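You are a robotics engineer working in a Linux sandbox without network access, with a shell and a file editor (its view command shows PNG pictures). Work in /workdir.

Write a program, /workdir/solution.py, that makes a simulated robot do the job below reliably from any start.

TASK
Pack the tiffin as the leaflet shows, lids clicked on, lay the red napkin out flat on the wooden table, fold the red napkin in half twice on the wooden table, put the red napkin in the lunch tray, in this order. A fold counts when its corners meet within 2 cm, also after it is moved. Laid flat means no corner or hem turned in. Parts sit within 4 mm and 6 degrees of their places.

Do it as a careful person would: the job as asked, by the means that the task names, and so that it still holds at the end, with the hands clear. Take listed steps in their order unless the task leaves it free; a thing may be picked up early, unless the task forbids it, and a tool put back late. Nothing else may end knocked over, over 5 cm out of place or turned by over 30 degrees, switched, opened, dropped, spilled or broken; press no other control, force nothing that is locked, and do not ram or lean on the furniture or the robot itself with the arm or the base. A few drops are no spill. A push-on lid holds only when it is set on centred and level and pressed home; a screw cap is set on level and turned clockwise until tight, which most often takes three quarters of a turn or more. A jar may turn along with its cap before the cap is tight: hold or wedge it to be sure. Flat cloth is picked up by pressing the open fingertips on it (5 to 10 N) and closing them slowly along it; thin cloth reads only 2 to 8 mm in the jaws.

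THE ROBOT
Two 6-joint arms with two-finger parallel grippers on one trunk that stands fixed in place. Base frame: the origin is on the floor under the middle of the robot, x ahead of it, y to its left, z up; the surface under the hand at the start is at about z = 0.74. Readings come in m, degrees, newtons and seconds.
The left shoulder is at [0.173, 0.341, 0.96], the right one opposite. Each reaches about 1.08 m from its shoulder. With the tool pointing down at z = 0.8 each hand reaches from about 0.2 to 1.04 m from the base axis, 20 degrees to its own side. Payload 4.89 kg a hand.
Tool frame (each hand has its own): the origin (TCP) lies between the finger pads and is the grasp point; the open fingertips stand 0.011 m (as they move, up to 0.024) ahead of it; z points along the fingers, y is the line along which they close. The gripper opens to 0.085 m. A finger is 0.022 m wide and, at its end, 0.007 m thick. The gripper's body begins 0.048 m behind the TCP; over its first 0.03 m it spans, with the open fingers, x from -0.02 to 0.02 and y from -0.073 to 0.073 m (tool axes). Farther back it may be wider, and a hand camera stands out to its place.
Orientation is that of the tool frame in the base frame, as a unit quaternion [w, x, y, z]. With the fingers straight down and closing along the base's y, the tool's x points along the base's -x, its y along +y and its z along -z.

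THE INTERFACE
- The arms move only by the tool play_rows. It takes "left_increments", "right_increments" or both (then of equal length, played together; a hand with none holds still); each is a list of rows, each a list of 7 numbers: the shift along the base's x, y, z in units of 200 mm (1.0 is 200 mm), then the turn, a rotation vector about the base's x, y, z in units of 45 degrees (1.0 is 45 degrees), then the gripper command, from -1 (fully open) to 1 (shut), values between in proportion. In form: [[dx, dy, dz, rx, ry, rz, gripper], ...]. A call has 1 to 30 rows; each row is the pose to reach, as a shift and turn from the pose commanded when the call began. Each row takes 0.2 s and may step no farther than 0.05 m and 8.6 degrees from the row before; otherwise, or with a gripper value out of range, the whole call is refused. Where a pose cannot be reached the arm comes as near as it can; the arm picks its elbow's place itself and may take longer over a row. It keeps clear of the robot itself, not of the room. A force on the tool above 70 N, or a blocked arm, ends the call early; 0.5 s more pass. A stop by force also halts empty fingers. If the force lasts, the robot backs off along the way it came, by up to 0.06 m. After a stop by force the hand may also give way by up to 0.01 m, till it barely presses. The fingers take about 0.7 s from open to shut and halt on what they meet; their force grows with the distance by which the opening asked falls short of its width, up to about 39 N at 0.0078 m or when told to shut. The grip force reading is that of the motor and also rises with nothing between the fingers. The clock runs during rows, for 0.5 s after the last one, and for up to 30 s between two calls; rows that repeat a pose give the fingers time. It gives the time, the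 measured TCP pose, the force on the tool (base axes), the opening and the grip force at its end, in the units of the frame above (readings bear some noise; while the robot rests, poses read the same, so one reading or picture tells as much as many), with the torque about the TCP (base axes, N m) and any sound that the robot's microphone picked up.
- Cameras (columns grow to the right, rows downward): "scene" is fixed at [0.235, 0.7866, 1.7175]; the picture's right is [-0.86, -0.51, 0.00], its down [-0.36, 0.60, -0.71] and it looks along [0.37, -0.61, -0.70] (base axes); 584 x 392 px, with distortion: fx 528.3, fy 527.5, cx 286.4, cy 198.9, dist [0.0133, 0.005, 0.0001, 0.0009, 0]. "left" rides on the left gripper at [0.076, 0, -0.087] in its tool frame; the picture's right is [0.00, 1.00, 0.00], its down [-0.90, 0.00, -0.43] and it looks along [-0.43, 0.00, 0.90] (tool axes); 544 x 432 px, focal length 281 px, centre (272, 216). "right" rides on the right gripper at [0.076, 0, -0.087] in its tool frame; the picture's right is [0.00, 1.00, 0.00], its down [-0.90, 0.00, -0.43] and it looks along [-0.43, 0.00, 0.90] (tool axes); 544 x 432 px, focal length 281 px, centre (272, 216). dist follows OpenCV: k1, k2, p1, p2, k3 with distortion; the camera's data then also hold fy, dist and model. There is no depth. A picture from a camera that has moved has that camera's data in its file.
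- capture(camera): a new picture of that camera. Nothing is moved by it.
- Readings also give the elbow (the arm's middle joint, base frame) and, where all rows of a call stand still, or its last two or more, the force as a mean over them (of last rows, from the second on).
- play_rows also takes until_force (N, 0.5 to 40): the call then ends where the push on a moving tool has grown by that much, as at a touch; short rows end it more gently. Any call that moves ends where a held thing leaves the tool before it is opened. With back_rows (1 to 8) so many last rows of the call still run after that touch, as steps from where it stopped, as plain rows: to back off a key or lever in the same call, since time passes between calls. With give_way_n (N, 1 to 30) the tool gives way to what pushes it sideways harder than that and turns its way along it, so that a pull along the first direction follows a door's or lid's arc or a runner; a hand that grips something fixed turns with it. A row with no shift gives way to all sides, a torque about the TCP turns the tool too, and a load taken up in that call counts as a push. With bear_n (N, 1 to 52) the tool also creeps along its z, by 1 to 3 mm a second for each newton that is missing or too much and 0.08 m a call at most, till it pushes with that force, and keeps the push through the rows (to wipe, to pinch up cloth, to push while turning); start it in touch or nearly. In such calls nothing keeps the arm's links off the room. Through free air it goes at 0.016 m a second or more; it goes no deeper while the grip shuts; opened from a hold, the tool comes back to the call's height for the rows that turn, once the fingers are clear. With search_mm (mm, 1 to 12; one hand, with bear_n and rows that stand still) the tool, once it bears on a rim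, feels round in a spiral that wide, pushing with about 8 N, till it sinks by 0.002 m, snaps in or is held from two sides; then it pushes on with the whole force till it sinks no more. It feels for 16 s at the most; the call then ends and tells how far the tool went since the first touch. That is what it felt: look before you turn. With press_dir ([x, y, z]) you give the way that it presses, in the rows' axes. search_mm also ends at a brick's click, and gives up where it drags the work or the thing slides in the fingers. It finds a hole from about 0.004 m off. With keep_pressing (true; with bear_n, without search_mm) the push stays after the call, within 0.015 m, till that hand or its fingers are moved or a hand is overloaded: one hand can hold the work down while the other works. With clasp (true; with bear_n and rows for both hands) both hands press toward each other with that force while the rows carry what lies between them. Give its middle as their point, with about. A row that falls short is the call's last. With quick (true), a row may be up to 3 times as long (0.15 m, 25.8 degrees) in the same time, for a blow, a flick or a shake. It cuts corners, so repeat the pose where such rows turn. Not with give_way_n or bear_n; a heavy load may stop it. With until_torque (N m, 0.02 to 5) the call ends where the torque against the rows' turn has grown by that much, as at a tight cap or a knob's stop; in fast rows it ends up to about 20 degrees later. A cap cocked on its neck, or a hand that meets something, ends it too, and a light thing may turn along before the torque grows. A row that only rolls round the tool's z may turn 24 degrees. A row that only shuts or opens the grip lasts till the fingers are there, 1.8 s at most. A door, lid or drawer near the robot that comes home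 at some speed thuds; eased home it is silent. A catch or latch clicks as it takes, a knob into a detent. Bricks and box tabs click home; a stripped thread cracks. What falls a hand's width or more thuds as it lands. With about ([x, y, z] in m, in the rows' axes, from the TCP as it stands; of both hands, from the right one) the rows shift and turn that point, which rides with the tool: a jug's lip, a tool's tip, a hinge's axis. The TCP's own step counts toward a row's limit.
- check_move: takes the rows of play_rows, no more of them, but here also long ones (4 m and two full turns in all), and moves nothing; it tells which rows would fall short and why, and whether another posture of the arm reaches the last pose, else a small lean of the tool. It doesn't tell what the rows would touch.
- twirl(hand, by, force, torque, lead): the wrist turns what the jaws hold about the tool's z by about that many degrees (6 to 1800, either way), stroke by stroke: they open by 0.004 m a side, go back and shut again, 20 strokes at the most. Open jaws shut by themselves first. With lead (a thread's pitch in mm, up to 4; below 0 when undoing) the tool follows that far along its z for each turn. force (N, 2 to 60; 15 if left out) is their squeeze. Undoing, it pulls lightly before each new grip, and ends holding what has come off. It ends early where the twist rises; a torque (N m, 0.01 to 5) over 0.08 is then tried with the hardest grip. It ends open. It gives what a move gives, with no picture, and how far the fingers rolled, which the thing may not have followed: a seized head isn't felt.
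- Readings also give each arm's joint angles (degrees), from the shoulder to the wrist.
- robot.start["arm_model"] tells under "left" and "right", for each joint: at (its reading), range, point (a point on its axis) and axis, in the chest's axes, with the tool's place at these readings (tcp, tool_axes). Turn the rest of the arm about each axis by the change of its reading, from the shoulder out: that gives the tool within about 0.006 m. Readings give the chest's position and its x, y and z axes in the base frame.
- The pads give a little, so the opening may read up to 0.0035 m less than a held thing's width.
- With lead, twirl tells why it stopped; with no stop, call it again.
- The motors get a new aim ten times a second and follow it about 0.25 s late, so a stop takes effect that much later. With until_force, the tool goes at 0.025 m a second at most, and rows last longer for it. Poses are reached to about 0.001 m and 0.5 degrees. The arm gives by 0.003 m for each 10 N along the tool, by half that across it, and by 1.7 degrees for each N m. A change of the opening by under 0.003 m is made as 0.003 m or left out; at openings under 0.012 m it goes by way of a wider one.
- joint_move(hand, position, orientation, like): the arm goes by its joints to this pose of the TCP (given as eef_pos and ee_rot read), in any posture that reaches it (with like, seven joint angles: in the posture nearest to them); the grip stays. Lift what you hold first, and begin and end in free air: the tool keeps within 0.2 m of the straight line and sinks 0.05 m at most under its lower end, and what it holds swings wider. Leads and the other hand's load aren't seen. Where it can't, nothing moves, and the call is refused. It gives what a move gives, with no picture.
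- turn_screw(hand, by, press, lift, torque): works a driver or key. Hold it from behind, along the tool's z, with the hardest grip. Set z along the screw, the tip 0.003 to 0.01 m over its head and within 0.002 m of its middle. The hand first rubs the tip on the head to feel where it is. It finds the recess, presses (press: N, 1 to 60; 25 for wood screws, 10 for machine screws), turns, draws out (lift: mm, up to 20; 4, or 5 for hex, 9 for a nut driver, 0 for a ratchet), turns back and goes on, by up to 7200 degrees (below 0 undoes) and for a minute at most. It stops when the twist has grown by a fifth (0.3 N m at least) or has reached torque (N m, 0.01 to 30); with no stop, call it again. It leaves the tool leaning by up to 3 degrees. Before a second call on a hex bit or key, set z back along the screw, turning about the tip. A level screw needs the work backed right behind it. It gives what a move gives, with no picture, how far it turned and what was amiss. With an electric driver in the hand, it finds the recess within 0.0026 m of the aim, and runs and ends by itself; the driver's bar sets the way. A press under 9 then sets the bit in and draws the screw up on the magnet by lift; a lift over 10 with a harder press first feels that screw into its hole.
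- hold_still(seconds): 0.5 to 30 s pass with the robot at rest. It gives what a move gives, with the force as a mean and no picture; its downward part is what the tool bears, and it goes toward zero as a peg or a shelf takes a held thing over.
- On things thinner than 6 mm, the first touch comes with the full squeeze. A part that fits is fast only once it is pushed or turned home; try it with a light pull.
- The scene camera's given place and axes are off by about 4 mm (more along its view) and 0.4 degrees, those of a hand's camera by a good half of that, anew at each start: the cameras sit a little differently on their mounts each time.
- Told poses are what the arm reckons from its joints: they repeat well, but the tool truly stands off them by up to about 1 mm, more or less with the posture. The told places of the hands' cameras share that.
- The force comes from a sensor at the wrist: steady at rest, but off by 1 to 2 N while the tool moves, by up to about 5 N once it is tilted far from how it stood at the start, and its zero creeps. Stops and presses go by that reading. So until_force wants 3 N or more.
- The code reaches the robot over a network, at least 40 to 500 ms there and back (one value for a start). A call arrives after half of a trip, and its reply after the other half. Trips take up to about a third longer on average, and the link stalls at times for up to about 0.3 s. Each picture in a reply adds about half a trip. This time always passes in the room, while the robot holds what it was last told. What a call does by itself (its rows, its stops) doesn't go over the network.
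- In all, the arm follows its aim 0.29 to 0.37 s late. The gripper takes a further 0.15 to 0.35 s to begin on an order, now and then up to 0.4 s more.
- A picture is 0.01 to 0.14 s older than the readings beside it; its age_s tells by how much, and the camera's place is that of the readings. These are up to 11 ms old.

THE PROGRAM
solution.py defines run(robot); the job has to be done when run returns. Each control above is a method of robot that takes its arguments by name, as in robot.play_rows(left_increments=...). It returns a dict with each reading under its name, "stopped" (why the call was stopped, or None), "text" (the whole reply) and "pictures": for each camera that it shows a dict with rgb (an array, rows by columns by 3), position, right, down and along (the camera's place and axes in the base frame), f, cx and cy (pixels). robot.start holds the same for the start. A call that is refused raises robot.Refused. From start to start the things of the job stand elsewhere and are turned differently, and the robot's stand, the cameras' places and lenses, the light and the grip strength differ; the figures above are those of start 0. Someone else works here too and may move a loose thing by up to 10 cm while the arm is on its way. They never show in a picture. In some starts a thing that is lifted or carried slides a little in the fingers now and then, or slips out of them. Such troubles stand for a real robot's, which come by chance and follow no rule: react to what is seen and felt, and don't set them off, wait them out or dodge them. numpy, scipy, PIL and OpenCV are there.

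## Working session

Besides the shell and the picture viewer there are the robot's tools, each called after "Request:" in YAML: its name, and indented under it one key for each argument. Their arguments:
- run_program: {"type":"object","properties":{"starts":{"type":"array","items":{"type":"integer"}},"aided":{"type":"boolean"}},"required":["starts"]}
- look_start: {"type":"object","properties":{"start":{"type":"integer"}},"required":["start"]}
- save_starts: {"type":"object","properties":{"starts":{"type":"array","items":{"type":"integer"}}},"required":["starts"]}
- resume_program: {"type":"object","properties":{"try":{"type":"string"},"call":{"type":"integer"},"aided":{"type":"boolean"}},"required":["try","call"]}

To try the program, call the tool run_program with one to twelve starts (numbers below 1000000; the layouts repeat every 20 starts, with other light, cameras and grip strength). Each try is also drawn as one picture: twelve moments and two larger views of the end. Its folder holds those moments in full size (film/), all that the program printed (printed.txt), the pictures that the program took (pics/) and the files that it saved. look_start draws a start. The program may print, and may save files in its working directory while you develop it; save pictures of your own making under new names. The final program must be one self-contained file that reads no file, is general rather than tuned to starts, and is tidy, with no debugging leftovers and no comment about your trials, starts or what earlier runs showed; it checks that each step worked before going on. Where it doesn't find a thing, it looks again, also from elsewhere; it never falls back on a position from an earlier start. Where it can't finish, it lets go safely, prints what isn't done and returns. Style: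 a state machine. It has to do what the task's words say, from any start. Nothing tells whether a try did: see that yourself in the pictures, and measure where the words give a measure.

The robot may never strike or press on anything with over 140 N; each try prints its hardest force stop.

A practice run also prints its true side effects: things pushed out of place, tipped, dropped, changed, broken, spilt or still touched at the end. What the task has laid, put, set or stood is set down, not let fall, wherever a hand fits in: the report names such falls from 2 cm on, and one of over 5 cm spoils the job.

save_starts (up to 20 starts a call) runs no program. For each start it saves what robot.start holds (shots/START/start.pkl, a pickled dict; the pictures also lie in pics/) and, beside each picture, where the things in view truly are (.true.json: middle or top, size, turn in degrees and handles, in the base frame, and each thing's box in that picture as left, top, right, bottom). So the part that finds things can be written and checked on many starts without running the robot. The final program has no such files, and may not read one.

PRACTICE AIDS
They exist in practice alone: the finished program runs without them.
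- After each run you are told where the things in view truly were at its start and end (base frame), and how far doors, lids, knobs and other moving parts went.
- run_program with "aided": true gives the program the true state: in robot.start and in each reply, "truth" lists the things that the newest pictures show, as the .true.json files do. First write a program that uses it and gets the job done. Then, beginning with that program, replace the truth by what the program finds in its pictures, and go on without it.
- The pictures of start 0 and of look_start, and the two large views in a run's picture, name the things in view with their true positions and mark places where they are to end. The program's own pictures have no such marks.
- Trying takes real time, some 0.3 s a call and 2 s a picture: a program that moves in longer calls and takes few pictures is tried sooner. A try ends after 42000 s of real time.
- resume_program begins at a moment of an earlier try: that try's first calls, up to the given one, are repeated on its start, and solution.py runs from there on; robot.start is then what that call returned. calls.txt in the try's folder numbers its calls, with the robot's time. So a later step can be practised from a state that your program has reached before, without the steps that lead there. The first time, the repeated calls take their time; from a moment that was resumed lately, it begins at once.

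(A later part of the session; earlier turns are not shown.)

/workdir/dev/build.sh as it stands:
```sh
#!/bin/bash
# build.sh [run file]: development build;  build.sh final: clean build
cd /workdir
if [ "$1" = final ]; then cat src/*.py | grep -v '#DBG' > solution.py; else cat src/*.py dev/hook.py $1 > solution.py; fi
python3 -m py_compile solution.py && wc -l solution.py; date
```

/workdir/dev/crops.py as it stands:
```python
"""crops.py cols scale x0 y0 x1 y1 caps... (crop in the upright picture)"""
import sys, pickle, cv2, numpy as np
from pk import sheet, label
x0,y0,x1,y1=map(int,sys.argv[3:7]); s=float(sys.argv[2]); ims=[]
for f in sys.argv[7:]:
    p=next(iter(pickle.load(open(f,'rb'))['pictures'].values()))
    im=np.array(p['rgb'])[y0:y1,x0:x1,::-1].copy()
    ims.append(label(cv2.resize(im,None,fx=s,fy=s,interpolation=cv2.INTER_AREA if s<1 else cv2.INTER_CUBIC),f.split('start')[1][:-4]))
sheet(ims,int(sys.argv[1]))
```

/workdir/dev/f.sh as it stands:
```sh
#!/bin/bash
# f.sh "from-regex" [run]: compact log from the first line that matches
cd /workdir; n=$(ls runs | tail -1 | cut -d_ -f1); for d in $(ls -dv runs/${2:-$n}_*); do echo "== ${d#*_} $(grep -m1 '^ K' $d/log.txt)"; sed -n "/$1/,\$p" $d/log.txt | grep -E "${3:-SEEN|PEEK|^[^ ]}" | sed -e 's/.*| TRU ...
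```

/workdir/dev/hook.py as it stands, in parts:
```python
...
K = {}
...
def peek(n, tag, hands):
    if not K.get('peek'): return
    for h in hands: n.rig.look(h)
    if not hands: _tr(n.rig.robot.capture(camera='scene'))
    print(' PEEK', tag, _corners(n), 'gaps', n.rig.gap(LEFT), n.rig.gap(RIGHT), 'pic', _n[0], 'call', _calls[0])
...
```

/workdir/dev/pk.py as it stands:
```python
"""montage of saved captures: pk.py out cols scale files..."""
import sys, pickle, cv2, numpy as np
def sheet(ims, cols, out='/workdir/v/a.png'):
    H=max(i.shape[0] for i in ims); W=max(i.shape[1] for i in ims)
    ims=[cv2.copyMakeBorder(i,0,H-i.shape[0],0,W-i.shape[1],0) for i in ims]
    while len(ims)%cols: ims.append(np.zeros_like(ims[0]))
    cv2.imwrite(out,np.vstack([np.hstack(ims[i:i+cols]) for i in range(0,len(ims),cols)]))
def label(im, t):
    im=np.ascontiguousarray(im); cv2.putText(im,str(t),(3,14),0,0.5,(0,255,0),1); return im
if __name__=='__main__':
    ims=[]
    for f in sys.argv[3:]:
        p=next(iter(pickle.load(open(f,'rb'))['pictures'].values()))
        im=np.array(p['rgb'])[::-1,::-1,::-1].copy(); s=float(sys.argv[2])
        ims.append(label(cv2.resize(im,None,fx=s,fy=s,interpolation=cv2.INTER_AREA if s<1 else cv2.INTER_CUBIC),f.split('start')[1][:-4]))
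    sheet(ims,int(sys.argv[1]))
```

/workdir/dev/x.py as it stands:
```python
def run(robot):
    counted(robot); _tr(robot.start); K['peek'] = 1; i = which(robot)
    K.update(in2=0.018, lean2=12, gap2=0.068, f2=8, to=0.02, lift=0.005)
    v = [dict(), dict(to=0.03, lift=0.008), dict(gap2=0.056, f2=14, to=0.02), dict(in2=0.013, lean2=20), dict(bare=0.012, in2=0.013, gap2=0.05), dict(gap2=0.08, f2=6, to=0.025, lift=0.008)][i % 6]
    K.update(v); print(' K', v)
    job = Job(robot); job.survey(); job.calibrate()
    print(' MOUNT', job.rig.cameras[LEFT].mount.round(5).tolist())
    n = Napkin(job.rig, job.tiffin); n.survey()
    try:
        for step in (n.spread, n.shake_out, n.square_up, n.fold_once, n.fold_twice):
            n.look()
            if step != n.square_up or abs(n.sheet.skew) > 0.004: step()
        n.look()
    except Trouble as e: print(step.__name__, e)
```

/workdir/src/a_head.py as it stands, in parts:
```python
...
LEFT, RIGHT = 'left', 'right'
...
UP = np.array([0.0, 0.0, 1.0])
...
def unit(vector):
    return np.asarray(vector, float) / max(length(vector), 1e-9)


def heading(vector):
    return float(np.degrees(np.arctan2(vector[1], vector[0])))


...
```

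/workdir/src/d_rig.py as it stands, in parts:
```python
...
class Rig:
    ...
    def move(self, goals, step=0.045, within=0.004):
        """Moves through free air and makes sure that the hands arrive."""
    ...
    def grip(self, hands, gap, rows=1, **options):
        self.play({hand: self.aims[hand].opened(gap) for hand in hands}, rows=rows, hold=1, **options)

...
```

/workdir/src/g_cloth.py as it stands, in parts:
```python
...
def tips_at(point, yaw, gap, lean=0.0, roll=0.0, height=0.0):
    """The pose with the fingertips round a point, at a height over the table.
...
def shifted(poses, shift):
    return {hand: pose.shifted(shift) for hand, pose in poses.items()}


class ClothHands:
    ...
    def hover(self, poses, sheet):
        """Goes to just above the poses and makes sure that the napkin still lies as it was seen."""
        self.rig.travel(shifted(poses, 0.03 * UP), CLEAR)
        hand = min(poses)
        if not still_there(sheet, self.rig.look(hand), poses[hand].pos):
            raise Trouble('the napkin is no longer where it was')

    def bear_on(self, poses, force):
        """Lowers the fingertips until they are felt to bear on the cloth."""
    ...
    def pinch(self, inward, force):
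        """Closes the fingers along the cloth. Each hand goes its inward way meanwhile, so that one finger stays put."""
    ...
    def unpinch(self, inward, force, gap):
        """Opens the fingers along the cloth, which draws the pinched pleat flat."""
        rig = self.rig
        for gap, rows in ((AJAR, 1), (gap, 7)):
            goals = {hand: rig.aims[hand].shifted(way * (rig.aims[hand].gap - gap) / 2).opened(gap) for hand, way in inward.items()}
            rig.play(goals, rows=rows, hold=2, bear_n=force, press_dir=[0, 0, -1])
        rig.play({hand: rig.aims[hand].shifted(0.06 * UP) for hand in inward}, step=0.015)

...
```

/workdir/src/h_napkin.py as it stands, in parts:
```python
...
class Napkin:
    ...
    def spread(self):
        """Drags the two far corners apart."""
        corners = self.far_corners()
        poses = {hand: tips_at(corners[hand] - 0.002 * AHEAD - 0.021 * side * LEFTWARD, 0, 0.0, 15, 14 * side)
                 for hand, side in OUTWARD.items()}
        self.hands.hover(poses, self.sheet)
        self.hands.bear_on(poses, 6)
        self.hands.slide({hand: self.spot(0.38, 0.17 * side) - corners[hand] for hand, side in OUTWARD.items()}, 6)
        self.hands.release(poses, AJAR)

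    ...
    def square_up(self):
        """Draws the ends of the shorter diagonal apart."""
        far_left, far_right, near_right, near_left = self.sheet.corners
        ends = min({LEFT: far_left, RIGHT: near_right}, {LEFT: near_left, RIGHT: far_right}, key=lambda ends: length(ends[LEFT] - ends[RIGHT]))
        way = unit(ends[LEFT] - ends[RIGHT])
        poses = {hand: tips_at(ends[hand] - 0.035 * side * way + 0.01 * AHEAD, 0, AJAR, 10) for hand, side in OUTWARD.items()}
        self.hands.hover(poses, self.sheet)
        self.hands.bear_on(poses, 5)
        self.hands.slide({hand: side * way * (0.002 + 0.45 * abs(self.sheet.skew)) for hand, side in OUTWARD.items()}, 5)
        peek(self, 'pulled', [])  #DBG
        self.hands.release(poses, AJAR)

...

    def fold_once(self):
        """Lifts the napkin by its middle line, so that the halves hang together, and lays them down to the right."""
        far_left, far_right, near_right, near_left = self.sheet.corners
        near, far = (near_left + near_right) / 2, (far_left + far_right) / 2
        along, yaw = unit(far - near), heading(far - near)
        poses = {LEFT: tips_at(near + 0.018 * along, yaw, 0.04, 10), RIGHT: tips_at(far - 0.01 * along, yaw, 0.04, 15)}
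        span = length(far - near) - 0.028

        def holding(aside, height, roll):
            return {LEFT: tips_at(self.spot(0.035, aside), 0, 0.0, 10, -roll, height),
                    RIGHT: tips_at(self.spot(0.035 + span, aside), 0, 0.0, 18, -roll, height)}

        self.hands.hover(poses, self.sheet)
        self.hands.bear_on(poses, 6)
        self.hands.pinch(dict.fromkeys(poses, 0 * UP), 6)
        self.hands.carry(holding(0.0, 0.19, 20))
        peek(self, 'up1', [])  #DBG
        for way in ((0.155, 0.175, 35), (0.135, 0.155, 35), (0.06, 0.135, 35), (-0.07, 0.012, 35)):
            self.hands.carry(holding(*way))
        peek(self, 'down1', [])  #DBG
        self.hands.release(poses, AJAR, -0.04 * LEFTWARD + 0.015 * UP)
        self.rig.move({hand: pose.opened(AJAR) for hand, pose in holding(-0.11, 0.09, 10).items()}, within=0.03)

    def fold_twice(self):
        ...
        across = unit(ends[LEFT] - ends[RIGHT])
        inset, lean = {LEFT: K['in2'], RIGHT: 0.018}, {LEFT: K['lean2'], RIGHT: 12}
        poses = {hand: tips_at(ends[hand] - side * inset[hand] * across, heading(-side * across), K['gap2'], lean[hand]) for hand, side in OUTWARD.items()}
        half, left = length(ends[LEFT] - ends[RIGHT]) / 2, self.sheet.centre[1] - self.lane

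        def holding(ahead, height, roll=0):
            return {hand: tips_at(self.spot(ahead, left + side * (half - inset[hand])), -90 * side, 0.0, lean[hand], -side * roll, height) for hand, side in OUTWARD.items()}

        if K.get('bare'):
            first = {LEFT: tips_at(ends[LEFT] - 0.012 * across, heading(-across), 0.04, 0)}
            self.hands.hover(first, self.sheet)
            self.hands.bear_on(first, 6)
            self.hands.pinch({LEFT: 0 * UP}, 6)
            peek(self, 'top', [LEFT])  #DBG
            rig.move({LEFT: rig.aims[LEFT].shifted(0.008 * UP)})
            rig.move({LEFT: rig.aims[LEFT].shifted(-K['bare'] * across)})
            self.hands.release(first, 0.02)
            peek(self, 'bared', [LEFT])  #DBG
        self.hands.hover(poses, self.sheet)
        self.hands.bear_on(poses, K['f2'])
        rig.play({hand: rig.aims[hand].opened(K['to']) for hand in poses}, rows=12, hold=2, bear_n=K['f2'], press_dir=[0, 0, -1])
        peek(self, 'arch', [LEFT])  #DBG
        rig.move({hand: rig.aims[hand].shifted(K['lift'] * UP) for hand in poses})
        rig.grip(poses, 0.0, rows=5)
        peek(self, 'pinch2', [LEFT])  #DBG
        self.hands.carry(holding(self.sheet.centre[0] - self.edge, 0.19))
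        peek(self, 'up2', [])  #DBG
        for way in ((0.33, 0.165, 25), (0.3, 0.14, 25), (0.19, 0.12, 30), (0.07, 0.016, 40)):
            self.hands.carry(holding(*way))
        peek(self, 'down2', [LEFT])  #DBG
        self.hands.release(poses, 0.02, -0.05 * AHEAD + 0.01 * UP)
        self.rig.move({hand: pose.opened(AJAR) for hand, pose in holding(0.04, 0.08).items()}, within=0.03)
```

```bash
cd /workdir && python3 dev/crops.py 4 2.6 200 210 350 320 runs/048_start{0,1,6,8}/cap_032.pkl runs/048_start{0,1,6,8}/cap_033.pkl runs/048_start3/cap_032.pkl runs/048_start9/cap_035.pkl runs/048_start5/cap_032.pkl runs/048_start11/cap_031.pkl runs/048_start3/cap_033.pkl runs/048_start9/cap_036.pkl runs/048_start5/cap_033.pkl runs/048_start11/cap_032.pkl; dev/f.sh "PEEK down1" 048 "PEEK pinch2" | grep -v "^=="; grep -B16 "not in the fingers" runs/048_start7/log.txt | cut -c1-180
```

```text
 pinch2 340,95,1 338,90,1 43,85,1 46,87,6 top 35 PAIRS 5 6 0.0032 0.0029 p33 c115
 pinch2 343,96,1 341,94,1 30,88,1 45,91,10 top 34 PAIRS 3 18 0.0024 0.0027 p33 c113
 pinch2 349,89,1 350,84,1 27,73,1 32,70,10 top 26 PAIRS 5 11 0.0096 0.0056 p33 c114
 pinch2 336,93,1 338,86,1 41,85,1 53,93,9 top 33 PAIRS 7 16 0.0035 0.0027 p33 c112
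 pinch2 330,107,1 344,93,2 15,57,1 39,73,9 top 31 PAIRS 20 30 0.0092 0.0027 p36 c127
 pinch2 347,81,1 351,78,1 46,91,1 55,93,8 top 36 PAIRS 5 12 0.004 0.0035 p33 c114
 pinch2 343,94,1 342,91,1 29,83,1 46,86,9 top 35 PAIRS 3 19 0.0028 0.0031 p33 c114
 pinch2 341,94,1 340,88,1 22,62,1 32,69,9 top 29 PAIRS 6 15 0.0024 0.0027 p33 c114
 pinch2 347,92,1 346,82,1 47,90,1 51,90,7 top 32 PAIRS 10 7 0.0036 0.0033 p36 c122
 pinch2 338,93,2 333,92,1 40,87,1 56,97,9 top 40 PAIRS 5 20 0.0032 0.0037 p32 c111
 pinch2 339,99,1 355,87,2 35,95,1 56,100,9 top 36 PAIRS 20 23 0.0044 0.0053 p36 c131
      t=121.5 l p=[0.4864, -0.1327, 0.7955] e=[ 0.4 -0.8  0.1] F=[0.9, -0.9, -0.3] g=0.0405/0.0    
      t=121.5 r p=[0.8081, -0.1262, 0.7965] e=[0.4 0.9 0.6] F=[0.5, 0.3, -0.5] g=0.0408/0.1    
  pic 30 left
  likeness 0.93 [2.4 0. ]
      t=123.0 l p=[0.4865, -0.1326, 0.7717] e=[ 0.5 -0.7  0.3] F=[1.2, -0.1, -0.7] g=0.0405/0.1    
      t=123.0 r p=[0.8079, -0.126, 0.7727] e=[0.2 1.1 0.8] F=[0.6, 0.5, 0.1] g=0.0408/0.0    
      t=124.9 l p=[0.4866, -0.1333, 0.7648] e=[ 0.6 -1.4 -6.6] F=[0.1, -0.5, 5.9] g=0.0411/0.6 {'bear_n': 6}   
      t=124.9 r p=[0.8078, -0.1261, 0.7651] e=[ 0.1  1.  -6.8] F=[0.1, 1.0, 6.7] g=0.0411/0.6 {'bear_n': 6}   
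      t=128.1 l p=[0.4867, -0.1327, 0.7667] e=[0.1 0.6 1.9] F=[1.2, 0.7, 6.2] g=0.0135/1.2 {'bear_n': 6}   
      t=128.1 r p=[0.8083, -0.1263, 0.767] e=[ 0.5 -0.2  1.9] F=[0.6, 2.1, 6.4] g=0.0135/1.1 {'bear_n': 6}   
      t=134.2 l p=[0.487, -0.1325, 0.7667] e=[0.3 0.2 0. ] F=[1.8, -0.8, 5.2] g=0.0021/22.7 {'bear_n': 6}   
      t=134.2 r p=[0.8079, -0.1263, 0.7669] e=[-0.4  0.  -0.1] F=[0.7, 1.9, 6.3] g=0.0045/2.3 {'bear_n': 6}   
      t=135.7 l p=[0.4841, -0.1325, 0.8151] e=[   3.3    0.4 -140. ] F=[0.9, -0.8, -0.9] g=0.0021/23.0    row 4 (right hand): the held thing left the tool; the commanded pose is no
      t=135.7 r p=[0.8056, -0.1285, 0.8147] e=[   4.4    4.1 -141.1] F=[-0.1, 0.2, -1.1] g=0.0/18.9    row 4 (right hand): the held thing left the tool; the commanded pose is no 
      t=138.4 l p=[0.4806, -0.1326, 0.9549] e=[-0.2  0.3 -0.2] F=[1.6, -1.1, -0.2] g=0.0021/22.9    
      t=138.4 r p=[0.8014, -0.1322, 0.9554] e=[ 0.2  0.4 -0.4] F=[0.4, -0.2, -1.0] g=0.0/18.7    
fold_once the napkin is not in the fingers
```

View /workdir/v/a.png

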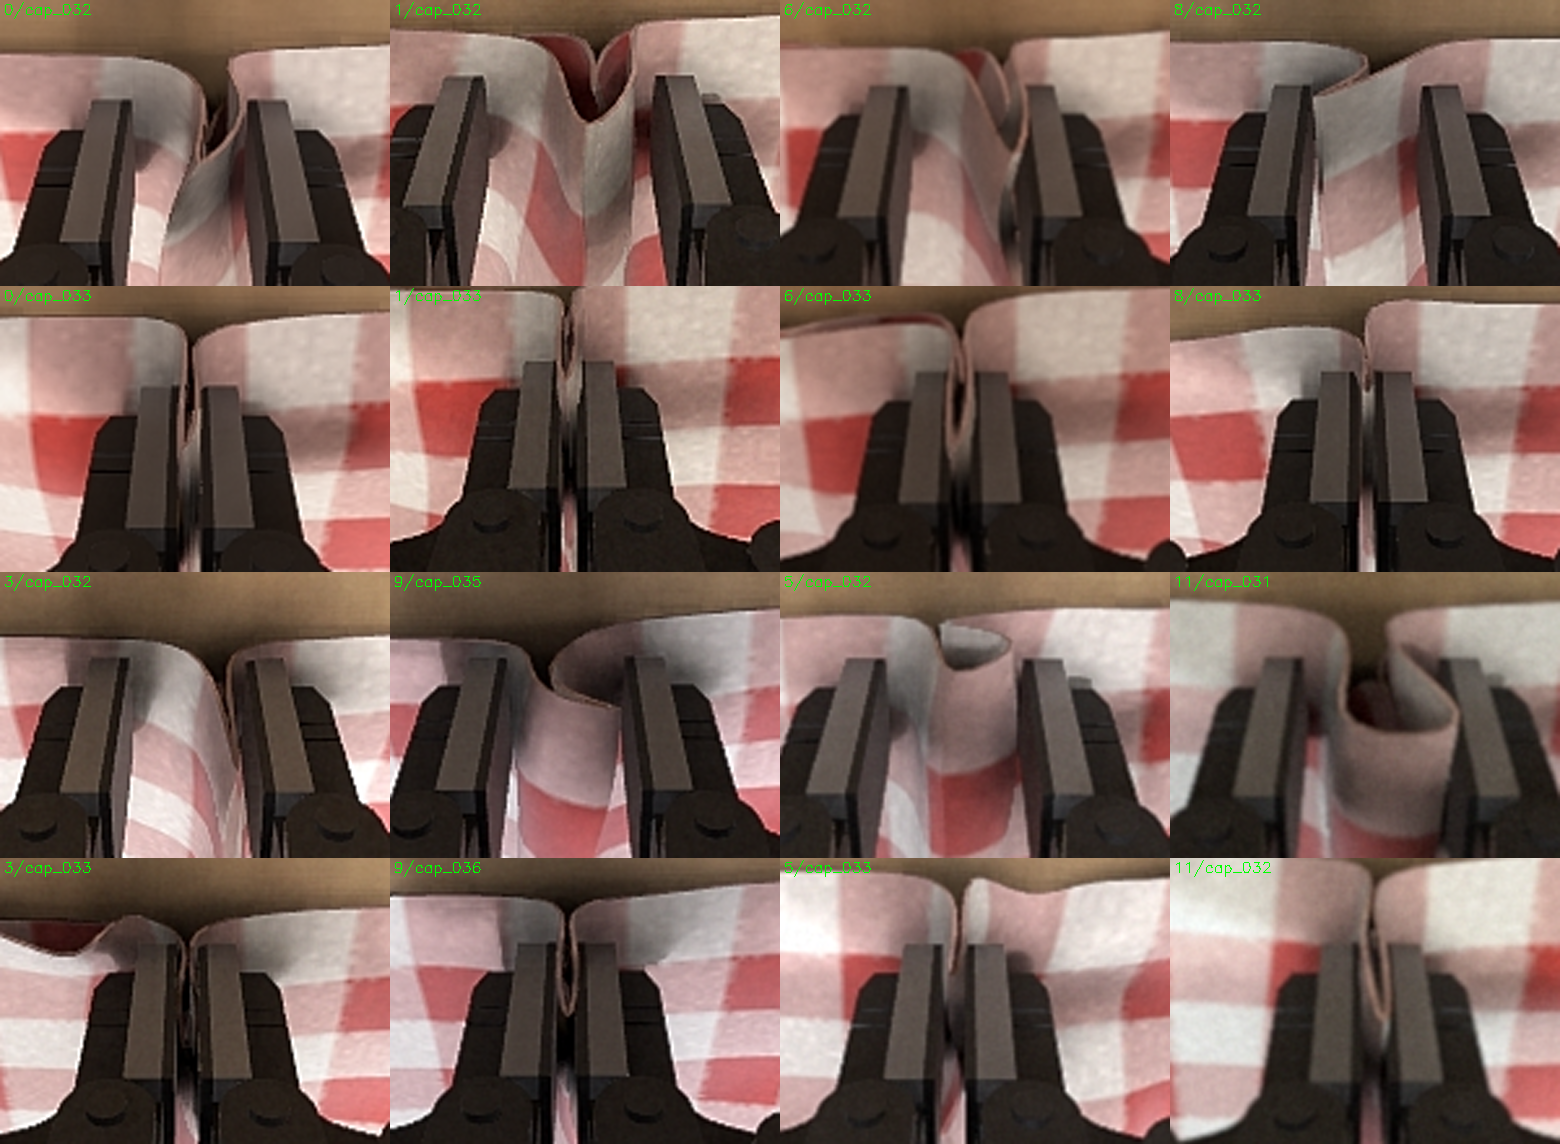

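```bash
cd /workdir && python3 - <<'E'
s=open('src/h_napkin.py').read()
s=s.replace("(0.002 + 0.45 * abs(self.sheet.skew))","(0.006 + 0.3 * abs(self.sheet.skew))")
a=s.index("        if K.get('bare'):"); b=s.index("        self.hands.hover(poses, self.sheet)\n        self.hands.bear_on(poses, K['f2'])")
s=s[:a]+s[b:]
s=s.replace('''        rig.move({hand: rig.aims[hand].shifted(K['lift'] * UP) for hand in poses})
        rig.grip(poses, 0.0, rows=5)
''','''        if K['lift']:
            rig.move({hand: rig.aims[hand].shifted(K['lift'] * UP) for hand in poses})
            rig.grip(poses, 0.0)
        else:
            rig.grip(poses, 0.0, bear_n=K['f2'], press_dir=[0, 0, -1])
''')
s=s.replace('''    def fold_once(self):''','''    def mark(self):
        far_left, far_right, near_right, near_left = self.sheet.corners
        end = (far_right + near_right) / 2
        across = unit((far_left + near_left) / 2 - end)
        poses = {RIGHT: tips_at(end + 0.011 * across, heading(across), 0.042, 10)}
        self.hands.hover(poses, self.sheet)
        self.hands.bear_on(poses, 6)
        self.hands.pinch({RIGHT: 0 * UP}, 6)
        peek(self, 'mark', poses)  #DBG
        self.hands.unpinch({RIGHT: 0 * UP}, 5, K['mark'])

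    def fold_once(self):''')
open('src/h_napkin.py','w').write(s)
s=open('dev/x.py').read()
a=s.index("    K.update(in2"); b=s.index("    K.update(v)")
s=s[:a]+'''    K.update(in2=0.013, lean2=20, gap2=0.068, f2=8, to=0.02, lift=0.005)
    n = dict(gap2=0.046, f2=16, to=0.013, lift=0.003)
    v = [n, dict(gap2=0.042, f2=25, to=0.014, lift=0), dict(n, mark=0.036), dict(), dict(mark=0.036), dict(gap2=0.076, f2=6, to=0.014, lift=0.003)][i % 6]
'''+s[b:]
s=s.replace("n.square_up, n.fold_once","n.square_up, *[n.mark] * ('mark' in K), n.fold_once")
open('dev/x.py','w').write(s)
E
dev/build.sh dev/x.py
```

```text
1471 solution.py
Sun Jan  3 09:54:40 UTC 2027
```

Request:
run_program:
  starts: [0,1,2,3,4,5,6,7,8,9,16,11]
  aided: true

```text
start 0: the program ran to its end; ended at 206 s after 129 calls; force stops 0; side effects: none; picture: runs/049_start0/film.png
truly, at the start (base frame, m): bottom tiffin tin middle [0.676, 0.269, 0.771], turned -90.0 degrees; mini mayo tub middle [0.575, 0.343, 0.762], turned 104.0 degrees; cooling ring middle [0.681, 0.401, 0.758], turned -90.0 degrees; cutlet tin middle [0.814, 0.269, 0.773], turned -90.0 degrees; white tub lid middle [0.556, 0.26, 0.755], turned -48.0 degrees; tiffin lid middle [0.814, 0.399, 0.765], turned -90.0 degrees; red napkin middle [0.734, 0.007, 0.754], its own corners [[0.901, 0.091, 0.741], [0.894, -0.089, 0.744], [0.569, -0.078, 0.741], [0.573, 0.087, 0.742]], 40% lying open; wooden table top [0.892, 0.005, 0.74], turned -90.0 degrees; lunch tray top [0.665, -0.324, 0.744], turned -89.0 degrees; lunch tray middle [0.665, -0.324, 0.749], turned -89.0 degrees
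truly, at the end (base frame, m): bottom tiffin tin middle [0.676, 0.269, 0.771], turned -90.0 degrees; mini mayo tub middle [0.575, 0.343, 0.762], turned 104.0 degrees; cooling ring middle [0.681, 0.401, 0.758], turned -90.0 degrees; cutlet tin middle [0.814, 0.269, 0.773], turned -90.0 degrees; white tub lid middle [0.556, 0.26, 0.755], turned -48.0 degrees; tiffin lid middle [0.814, 0.399, 0.765], turned -90.0 degrees; red napkin middle [0.646, -0.001, 0.743], its own corners [[0.736, 0.083, 0.743], [0.736, 0.082, 0.742], [0.734, 0.081, 0.741], [0.721, 0.087, 0.741]], 26% lying open; wooden table top [0.892, 0.005, 0.74], turned -90.0 degrees; lunch tray top [0.665, -0.324, 0.744], turned -89.0 degrees; lunch tray middle [0.665, -0.324, 0.749], turned -89.0 degrees; tiffin leaflet middle [1.081, 0.125, 0.873], turned -90.0 degrees; tiffin board middle [0.706, 0.333, 0.744], turned -90.0 degrees

start 1: the program ran to its end; ended at 247 s after 127 calls; force stops 0; side effects: none; picture: runs/049_start1/film.png
truly, at the start (base frame, m): bottom tiffin tin middle [0.576, 0.119, 0.771], turned -90.0 degrees; mini mayo tub middle [0.446, 0.218, 0.762], turned -34.0 degrees; cooling ring middle [0.581, 0.251, 0.758], turned -90.0 degrees; cutlet tin middle [0.714, 0.119, 0.773], turned -90.0 degrees; white tub lid middle [0.471, 0.113, 0.755], turned 20.0 degrees; tiffin lid middle [0.714, 0.249, 0.765], turned -90.0 degrees; red napkin middle [0.634, -0.143, 0.754], its own corners [[0.801, -0.059, 0.741], [0.794, -0.238, 0.744], [0.469, -0.228, 0.741], [0.473, -0.063, 0.742]], 40% lying open; wooden table top [0.793, -0.145, 0.74], turned -90.0 degrees; lunch tray top [0.591, -0.473, 0.744], turned -90.0 degrees; tiffin board middle [0.606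, 0.183, 0.744], turned -90.0 degrees; lunch tray middle [0.591, -0.473, 0.749], turned -90.0 degrees; tiffin leaflet middle [0.981, -0.025, 0.873], turned -90.0 degrees
truly, at the end (base frame, m): bottom tiffin tin middle [0.576, 0.119, 0.771], turned -90.0 degrees; mini mayo tub middle [0.446, 0.218, 0.762], turned -34.0 degrees; cooling ring middle [0.581, 0.251, 0.758], turned -90.0 degrees; cutlet tin middle [0.714, 0.119, 0.773], turned -90.0 degrees; white tub lid middle [0.471, 0.113, 0.755], turned 20.0 degrees; tiffin lid middle [0.714, 0.249, 0.765], turned -90.0 degrees; red napkin middle [0.548, -0.151, 0.743], its own corners [[0.636, -0.064, 0.742], [0.637, -0.068, 0.742], [0.636, -0.07, 0.741], [0.622, -0.063, 0.741]], 27% lying open; wooden table top [0.793, -0.145, 0.74], turned -90.0 degrees; lunch tray top [0.591, -0.473, 0.744], turned -90.0 degrees; lunch tray middle [0.591, -0.473, 0.749], turned -90.0 degrees; tiffin leaflet middle [0.981, -0.025, 0.873], turned -90.0 degrees; tiffin board middle [0.606, 0.183, 0.744], turned -90.0 degrees

start 2: the program ran to its end; ended at 233 s after 144 calls; force stops 0; side effects: none; picture: runs/049_start2/film.png
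truly, at the start (base frame, m): bottom tiffin tin middle [0.626, 0.169, 0.771], turned -90.0 degrees; mini mayo tub middle [0.539, 0.349, 0.762], turned -172.0 degrees; cooling ring middle [0.631, 0.301, 0.758], turned -90.0 degrees; cutlet tin middle [0.764, 0.169, 0.773], turned -90.0 degrees; white tub lid middle [0.492, 0.264, 0.755], turned -20.0 degrees; tiffin lid middle [0.764, 0.299, 0.765], turned -90.0 degrees; red napkin middle [0.684, -0.093, 0.754], its own corners [[0.851, -0.009, 0.741], [0.844, -0.188, 0.744], [0.519, -0.178, 0.741], [0.523, -0.013, 0.742]], 40% lying open; lunch tray top [0.641, -0.423, 0.744], turned -90.0 degrees; tiffin board middle [0.656, 0.233, 0.744], turned -90.0 degrees; lunch tray middle [0.641, -0.423, 0.749], turned -90.0 degrees
truly, at the end (base frame, m): bottom tiffin tin middle [0.626, 0.169, 0.771], turned -90.0 degrees; mini mayo tub middle [0.539, 0.349, 0.762], turned -172.0 degrees; cooling ring middle [0.631, 0.301, 0.758], turned -90.0 degrees; cutlet tin middle [0.764, 0.169, 0.773], turned -90.0 degrees; white tub lid middle [0.492, 0.264, 0.755], turned -20.0 degrees; red napkin middle [0.598, -0.103, 0.744], its own corners [[0.686, -0.017, 0.743], [0.688, -0.021, 0.742], [0.685, -0.022, 0.741], [0.671, -0.015, 0.741]], 26% lying open; wooden table top [0.843, -0.095, 0.74], turned -90.0 degrees; lunch tray top [0.641, -0.423, 0.744], turned -90.0 degrees; lunch tray middle [0.641, -0.423, 0.749], turned -90.0 degrees; tiffin leaflet middle [1.031, 0.025, 0.873], turned -90.0 degrees; tiffin board middle [0.656, 0.233, 0.744], turned -90.0 degrees

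start 3: the program ran to its end; ended at 219 s after 130 calls; force stops 0; side effects: none; picture: runs/049_start3/film.png
truly, at the start (base frame, m): bottom tiffin tin middle [0.576, 0.169, 0.771], turned -90.0 degrees; mini mayo tub middle [0.46, 0.103, 0.76], turned 32.0 degrees; cooling ring middle [0.581, 0.301, 0.758], turned -90.0 degrees; cutlet tin middle [0.714, 0.169, 0.773], turned -90.0 degrees; white tub lid middle [0.443, 0.223, 0.755], turned 40.0 degrees; tiffin lid middle [0.714, 0.299, 0.765], turned -90.0 degrees; red napkin middle [0.634, -0.093, 0.754], its own corners [[0.801, -0.009, 0.741], [0.794, -0.189, 0.744], [0.469, -0.178, 0.741], [0.473, -0.013, 0.742]], 40% lying open; wooden table top [0.792, -0.095, 0.74], turned -90.0 degrees; lunch tray top [0.591, -0.423, 0.744], turned -90.0 degrees; tiffin board middle [0.606, 0.233, 0.744], turned -90.0 degrees; lunch tray middle [0.591, -0.423, 0.749], turned -90.0 degrees; tiffin leaflet middle [0.981, 0.025, 0.873], turned -90.0 degrees
truly, at the end (base frame, m): bottom tiffin tin middle [0.576, 0.169, 0.771], turned -90.0 degrees; mini mayo tub middle [0.46, 0.103, 0.76], turned 32.0 degrees; cooling ring middle [0.581, 0.301, 0.758], turned -90.0 degrees; cutlet tin middle [0.714, 0.169, 0.773], turned -90.0 degrees; white tub lid middle [0.443, 0.223, 0.755], turned 40.0 degrees; tiffin lid middle [0.714, 0.299, 0.765], turned -90.0 degrees; red napkin middle [0.536, -0.108, 0.743], its own corners [[0.619, -0.02, 0.742], [0.648, -0.049, 0.741], [0.616, -0.019, 0.742], [0.61, -0.02, 0.741]], 27% lying open; wooden table top [0.792, -0.095, 0.74], turned -90.0 degrees; lunch tray top [0.591, -0.423, 0.744], turned -90.0 degrees; lunch tray middle [0.591, -0.423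, 0.749], turned -90.0 degrees; tiffin leaflet middle [0.981, 0.025, 0.873], turned -90.0 degrees; tiffin board middle [0.606, 0.233, 0.744], turned -90.0 degrees

start 4: the program ran to its end; ended at 254 s after 146 calls; force stops 0; side effects: none; picture: runs/049_start4/film.png
truly, at the start (base frame, m): bottom tiffin tin middle [0.724, 0.168, 0.771], turned -91.0 degrees; mini mayo tub middle [0.609, 0.326, 0.762], turned 130.0 degrees; cooling ring middle [0.732, 0.3, 0.758], turned -91.0 degrees; cutlet tin middle [0.862, 0.166, 0.773], turned -91.0 degrees; white tub lid middle [0.597, 0.097, 0.751], turned -172.0 degrees; tiffin lid middle [0.864, 0.296, 0.765], turned -91.0 degrees; red napkin middle [0.784, -0.093, 0.754], its own corners [[0.951, -0.009, 0.741], [0.944, -0.189, 0.744], [0.619, -0.178, 0.741], [0.623, -0.013, 0.742]], 40% lying open; wooden table top [0.942, -0.095, 0.74], turned -90.0 degrees; lunch tray top [0.741, -0.423, 0.744], turned -90.0 degrees; tiffin board middle [0.755, 0.232, 0.744], turned -91.0 degrees
truly, at the end (base frame, m): bottom tiffin tin middle [0.724, 0.168, 0.771], turned -91.0 degrees; mini mayo tub middle [0.609, 0.326, 0.762], turned 130.0 degrees; cooling ring middle [0.732, 0.3, 0.758], turned -91.0 degrees; cutlet tin middle [0.862, 0.166, 0.773], turned -91.0 degrees; white tub lid middle [0.597, 0.097, 0.751], turned -172.0 degrees; tiffin lid middle [0.864, 0.296, 0.765], turned -91.0 degrees; red napkin middle [0.683, -0.103, 0.744], its own corners [[0.773, -0.02, 0.744], [0.775, -0.019, 0.742], [0.767, -0.022, 0.741], [0.757, -0.015, 0.741]], 25% lying open; wooden table top [0.942, -0.095, 0.74], turned -90.0 degrees; lunch tray top [0.741, -0.423, 0.744], turned -90.0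 degrees; lunch tray middle [0.741, -0.423, 0.749], turned -90.0 degrees; tiffin board middle [0.755, 0.232, 0.744], turned -91.0 degrees

start 5: the program ran to its end; ended at 243 s after 134 calls; force stops 0; side effects: none; picture: runs/049_start5/film.png
truly, at the start (base frame, m): bottom tiffin tin middle [0.726, 0.277, 0.771], turned -90.0 degrees; mini mayo tub middle [0.581, 0.424, 0.759], turned 161.0 degrees; cooling ring middle [0.731, 0.409, 0.758], turned -90.0 degrees; cutlet tin middle [0.864, 0.277, 0.773], turned -90.0 degrees; white tub lid middle [0.592, 0.307, 0.755], turned -14.0 degrees; tiffin lid middle [0.864, 0.407, 0.765], turned -90.0 degrees; red napkin middle [0.784, 0.007, 0.754], its own corners [[0.951, 0.091, 0.741], [0.944, -0.089, 0.744], [0.619, -0.078, 0.741], [0.623, 0.087, 0.742]], 40% lying open; wooden table top [0.942, 0.005, 0.74], turned -90.0 degrees; lunch tray top [0.741, -0.323, 0.744], turned -90.0 degrees; lunch tray middle [0.741, -0.323, 0.749], turned -90.0 degrees; tiffin board middle [0.756, 0.341, 0.744], turned -90.0 degrees
truly, at the end (base frame, m): bottom tiffin tin middle [0.726, 0.277, 0.771], turned -90.0 degrees; mini mayo tub middle [0.581, 0.424, 0.759], turned 161.0 degrees; cooling ring middle [0.731, 0.409, 0.758], turned -90.0 degrees; cutlet tin middle [0.839, 0.294, 0.773], turned -90.0 degrees; white tub lid middle [0.592, 0.307, 0.755], turned -14.0 degrees; tiffin lid middle [0.864, 0.407, 0.765], turned -90.0 degrees; red napkin middle [0.678, 0.009, 0.743], its own corners [[0.749, 0.108, 0.741], [0.748, 0.107, 0.741], [0.766, 0.089, 0.742], [0.758, 0.091, 0.741]], 26% lying open; wooden table top [0.942, 0.005, 0.74], turned -90.0 degrees; lunch tray top [0.741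, -0.323, 0.744], turned -90.0 degrees; lunch tray middle [0.741, -0.323, 0.749], turned -90.0 degrees; tiffin leaflet middle [1.131, 0.125, 0.873], turned -90.0 degrees; tiffin board middle [0.756, 0.341, 0.744], turned -90.0 degrees

start 6: the program ran to its end; ended at 198 s after 127 calls; force stops 0; side effects: none; picture: runs/049_start6/film.png
truly, at the start (base frame, m): bottom tiffin tin middle [0.626, 0.219, 0.771], turned -90.0 degrees; mini mayo tub middle [0.507, 0.302, 0.762], turned -4.0 degrees; cooling ring middle [0.631, 0.351, 0.758], turned -90.0 degrees; cutlet tin middle [0.764, 0.219, 0.773], turned -90.0 degrees; white tub lid middle [0.507, 0.149, 0.752], turned -59.0 degrees; tiffin lid middle [0.764, 0.349, 0.765], turned -90.0 degrees; red napkin middle [0.684, -0.043, 0.754], its own corners [[0.851, 0.041, 0.741], [0.844, -0.139, 0.744], [0.519, -0.128, 0.741], [0.523, 0.037, 0.742]], 40% lying open; wooden table top [0.842, -0.045, 0.74], turned -90.0 degrees; lunch tray top [0.641, -0.373, 0.744], turned -90.0 degrees; tiffin board middle [0.656, 0.283, 0.744], turned -90.0 degrees; lunch tray middle [0.641, -0.373, 0.749], turned -90.0 degrees; tiffin leaflet middle [1.031, 0.075, 0.873], turned -90.0 degrees
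truly, at the end (base frame, m): bottom tiffin tin middle [0.626, 0.219, 0.771], turned -90.0 degrees; mini mayo tub middle [0.507, 0.302, 0.762], turned -4.0 degrees; cooling ring middle [0.631, 0.351, 0.758], turned -90.0 degrees; cutlet tin middle [0.764, 0.219, 0.773], turned -90.0 degrees; white tub lid middle [0.507, 0.149, 0.752], turned -59.0 degrees; tiffin lid middle [0.764, 0.349, 0.765], turned -90.0 degrees; red napkin middle [0.611, -0.074, 0.747], its own corners [[0.681, 0.023, 0.742], [0.712, -0.036, 0.766], [0.673, -0.054, 0.741], [0.675, 0.04, 0.741]], 30% lying open; wooden table top [0.842, -0.045, 0.74], turned -90.0 degrees; lunch tray top [0.641, -0.373, 0.744], turned -90.0 degrees; lunch tray middle [0.641, -0.373, 0.749], turned -90.0 degrees; tiffin leaflet middle [1.031, 0.075, 0.873], turned -90.0 degrees; tiffin board middle [0.656, 0.283, 0.744], turned -90.0 degrees

start 7: the program ran to its end; ended at 209 s after 129 calls; force stops 0; side effects: none; picture: runs/049_start7/film.png
truly, at the start (base frame, m): bottom tiffin tin middle [0.623, 0.177, 0.771], turned -90.0 degrees; mini mayo tub middle [0.519, 0.22, 0.762], turned -166.0 degrees; cooling ring middle [0.628, 0.309, 0.758], turned -90.0 degrees; cutlet tin middle [0.761, 0.177, 0.773], turned -90.0 degrees; white tub lid middle [0.524, 0.099, 0.751], turned 71.0 degrees; tiffin lid middle [0.761, 0.307, 0.765], turned -90.0 degrees; red napkin middle [0.684, -0.093, 0.754], its own corners [[0.851, -0.009, 0.741], [0.844, -0.188, 0.744], [0.519, -0.178, 0.741], [0.523, -0.013, 0.742]], 40% lying open; wooden table top [0.843, -0.095, 0.74], turned -90.0 degrees; lunch tray top [0.619, -0.427, 0.744], turned -92.0 degrees; tiffin board middle [0.653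, 0.241, 0.744], turned -90.0 degrees; lunch tray middle [0.619, -0.427, 0.749], turned -92.0 degrees
truly, at the end (base frame, m): bottom tiffin tin middle [0.623, 0.177, 0.771], turned -90.0 degrees; mini mayo tub middle [0.519, 0.22, 0.762], turned -166.0 degrees; cooling ring middle [0.628, 0.309, 0.758], turned -90.0 degrees; cutlet tin middle [0.761, 0.177, 0.773], turned -90.0 degrees; white tub lid middle [0.524, 0.099, 0.751], turned 71.0 degrees; red napkin middle [0.596, -0.122, 0.743], its own corners [[0.686, -0.04, 0.743], [0.686, -0.04, 0.742], [0.686, -0.043, 0.741], [0.675, -0.035, 0.741]], 25% lying open; wooden table top [0.843, -0.095, 0.74], turned -90.0 degrees; lunch tray top [0.619, -0.427, 0.744], turned -92.0 degrees; lunch tray middle [0.619, -0.427, 0.749], turned -92.0 degrees; tiffin leaflet middle [1.031, 0.025, 0.873], turned -90.0 degrees

start 8: the program ran to its end; ended at 259 s after 143 calls; force stops 0; side effects: none; picture: runs/049_start8/film.png
truly, at the start (base frame, m): bottom tiffin tin middle [0.626, 0.169, 0.771], turned -90.0 degrees; mini mayo tub middle [0.48, 0.306, 0.759], turned 49.0 degrees; cooling ring middle [0.631, 0.301, 0.758], turned -90.0 degrees; cutlet tin middle [0.764, 0.169, 0.773], turned -90.0 degrees; white tub lid middle [0.511, 0.09, 0.751], turned 173.0 degrees; tiffin lid middle [0.764, 0.299, 0.765], turned -90.0 degrees; red napkin middle [0.684, -0.093, 0.754], its own corners [[0.851, -0.009, 0.741], [0.844, -0.188, 0.744], [0.519, -0.178, 0.741], [0.523, -0.013, 0.742]], 40% lying open; wooden table top [0.843, -0.095, 0.74], turned -90.0 degrees; lunch tray top [0.641, -0.423, 0.744], turned -90.0 degrees; lunch tray middle [0.641, -0.423, 0.749], turned -90.0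 degrees; tiffin board middle [0.656, 0.233, 0.744], turned -90.0 degrees
truly, at the end (base frame, m): bottom tiffin tin middle [0.626, 0.169, 0.771], turned -90.0 degrees; mini mayo tub middle [0.48, 0.306, 0.759], turned 49.0 degrees; cooling ring middle [0.631, 0.301, 0.758], turned -90.0 degrees; cutlet tin middle [0.764, 0.169, 0.773], turned -90.0 degrees; white tub lid middle [0.51, 0.091, 0.751], turned 169.0 degrees; tiffin lid middle [0.764, 0.299, 0.765], turned -90.0 degrees; red napkin middle [0.597, -0.099, 0.743], its own corners [[0.684, -0.015, 0.743], [0.687, -0.017, 0.742], [0.686, -0.019, 0.741], [0.671, -0.01, 0.741]], 26% lying open; wooden table top [0.843, -0.095, 0.74], turned -90.0 degrees; lunch tray top [0.641, -0.423, 0.744], turned -90.0 degrees; lunch tray middle [0.641, -0.423, 0.749], turned -90.0 degrees; tiffin leaflet middle [1.031, 0.025, 0.873], turned -90.0 degrees; tiffin board middle [0.656, 0.233, 0.744], turned -90.0 degrees

start 9: the program ran to its end; ended at 205 s after 130 calls; force stops 0; side effects: none; picture: runs/049_start9/film.png
truly, at the start (base frame, m): bottom tiffin tin middle [0.526, 0.319, 0.771], turned -90.0 degrees; mini mayo tub middle [0.425, 0.401, 0.762], turned -75.0 degrees; cooling ring middle [0.531, 0.451, 0.758], turned -90.0 degrees; cutlet tin middle [0.664, 0.319, 0.773], turned -90.0 degrees; white tub lid middle [0.389, 0.257, 0.751], turned -57.0 degrees; tiffin lid middle [0.664, 0.449, 0.765], turned -90.0 degrees; red napkin middle [0.584, 0.057, 0.754], its own corners [[0.751, 0.141, 0.741], [0.744, -0.039, 0.744], [0.419, -0.028, 0.741], [0.423, 0.137, 0.742]], 40% lying open; wooden table top [0.742, 0.055, 0.74], turned -90.0 degrees; lunch tray top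 [0.541, -0.273, 0.744], turned -90.0 degrees; tiffin board middle [0.556, 0.383, 0.744], turned -90.0 degrees; lunch tray middle [0.541, -0.273, 0.749], turned -90.0 degrees; tiffin leaflet middle [0.931, 0.175, 0.873], turned -90.0 degrees
truly, at the end (base frame, m): bottom tiffin tin middle [0.526, 0.319, 0.771], turned -90.0 degrees; mini mayo tub middle [0.425, 0.401, 0.762], turned -75.0 degrees; cooling ring middle [0.531, 0.451, 0.758], turned -90.0 degrees; cutlet tin middle [0.664, 0.319, 0.773], turned -90.0 degrees; white tub lid middle [0.389, 0.257, 0.751], turned -57.0 degrees; tiffin lid middle [0.664, 0.449, 0.765], turned -90.0 degrees; red napkin middle [0.484, 0.044, 0.744], its own corners [[0.572, 0.126, 0.745], [0.572, 0.124, 0.742], [0.57, 0.127, 0.741], [0.558, 0.134, 0.741]], 25% lying open; wooden table top [0.742, 0.055, 0.74], turned -90.0 degrees; lunch tray top [0.541, -0.273, 0.744], turned -90.0 degrees; lunch tray middle [0.541, -0.273, 0.749], turned -90.0 degrees; tiffin leaflet middle [0.931, 0.175, 0.873], turned -90.0 degrees; tiffin board middle [0.556, 0.383, 0.744], turned -90.0 degrees

start 16: the program ran to its end; ended at 256 s after 150 calls; force stops 0; side effects: none; picture: runs/049_start16/film.png
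truly, at the start (base frame, m): bottom tiffin tin middle [0.599, 0.126, 0.771], turned -49.0 degrees; mini mayo tub middle [0.543, 0.335, 0.762], turned -146.0 degrees; cooling ring middle [0.681, 0.301, 0.758], turned -90.0 degrees; cutlet tin middle [0.814, 0.169, 0.773], turned -90.0 degrees; white tub lid middle [0.556, 0.25, 0.755], turned 65.0 degrees; tiffin lid middle [0.814, 0.299, 0.765], turned -90.0 degrees; red napkin middle [0.734, -0.093, 0.754], its own corners [[0.901, -0.009, 0.741], [0.894, -0.188, 0.744], [0.569, -0.178, 0.741], [0.573, -0.013, 0.742]], 40% lying open; wooden table top [0.893, -0.095, 0.74], turned -90.0 degrees; lunch tray top [0.691, -0.423, 0.744], turned -90.0 degrees; lunch tray middle [0.691, -0.423, 0.749], turned -90.0 degrees; tiffin board middle [0.706, 0.233, 0.744], turned -90.0 degrees
truly, at the end (base frame, m): bottom tiffin tin middle [0.599, 0.126, 0.771], turned -49.0 degrees; mini mayo tub middle [0.543, 0.335, 0.762], turned -146.0 degrees; cooling ring middle [0.681, 0.301, 0.758], turned -90.0 degrees; cutlet tin middle [0.814, 0.169, 0.773], turned -90.0 degrees; white tub lid middle [0.556, 0.25, 0.755], turned 65.0 degrees; tiffin lid middle [0.814, 0.299, 0.765], turned -90.0 degrees; red napkin middle [0.631, -0.098, 0.744], its own corners [[0.72, -0.013, 0.741], [0.716, -0.013, 0.741], [0.73, -0.029, 0.741], [0.698, -0.007, 0.741]], 26% lying open; wooden table top [0.893, -0.095, 0.74], turned -90.0 degrees; lunch tray top [0.691, -0.423, 0.744], turned -90.0 degrees; lunch tray middle [0.691, -0.423, 0.749], turned -90.0 degrees; tiffin board middle [0.706, 0.233, 0.744], turned -90.0 degrees; tiffin leaflet middle [1.081, 0.025, 0.873], turned -90.0 degrees

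start 11: the program ran to its end; ended at 217 s after 125 calls; force stops 0; side effects: none; picture: runs/049_start11/film.png
truly, at the start (base frame, m): bottom tiffin tin middle [0.577, 0.217, 0.771], turned -87.0 degrees; mini mayo tub middle [0.472, 0.372, 0.762], turned -89.0 degrees; cooling ring middle [0.575, 0.349, 0.758], turned -87.0 degrees; cutlet tin middle [0.715, 0.224, 0.773], turned -87.0 degrees; white tub lid middle [0.438, 0.252, 0.754], turned 176.0 degrees; tiffin lid middle [0.708, 0.354, 0.765], turned -87.0 degrees; red napkin middle [0.634, -0.043, 0.754], its own corners [[0.801, 0.041, 0.741], [0.794, -0.138, 0.744], [0.469, -0.128, 0.741], [0.473, 0.037, 0.742]], 40% lying open; wooden table top [0.793, -0.045, 0.74], turned -90.0 degrees; lunch tray top [0.591, -0.373, 0.744], turned -90.0 degrees; tiffin board middle [0.604, 0.282, 0.744], turned -87.0 degrees; lunch tray middle [0.591, -0.373, 0.749], turned -90.0 degrees; tiffin leaflet middle [0.981, 0.075, 0.873], turned -90.0 degrees
truly, at the end (base frame, m): bottom tiffin tin middle [0.577, 0.217, 0.771], turned -87.0 degrees; mini mayo tub middle [0.472, 0.372, 0.762], turned -89.0 degrees; cooling ring middle [0.575, 0.349, 0.758], turned -87.0 degrees; cutlet tin middle [0.715, 0.224, 0.773], turned -87.0 degrees; white tub lid middle [0.438, 0.252, 0.754], turned 176.0 degrees; red napkin middle [0.531, -0.06, 0.744], its own corners [[0.622, 0.026, 0.744], [0.621, 0.023, 0.742], [0.621, 0.016, 0.741], [0.608, 0.02, 0.741]], 26% lying open; wooden table top [0.793, -0.045, 0.74], turned -90.0 degrees; lunch tray top [0.591, -0.373, 0.744], turned -90.0 degrees; lunch tray middle [0.591, -0.373, 0.749], turned -90.0 degrees; tiffin leaflet middle [0.981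, 0.075, 0.873], turned -90.0 degrees; tiffin board middle [0.604, 0.282, 0.744], turned -87.0 degrees
```

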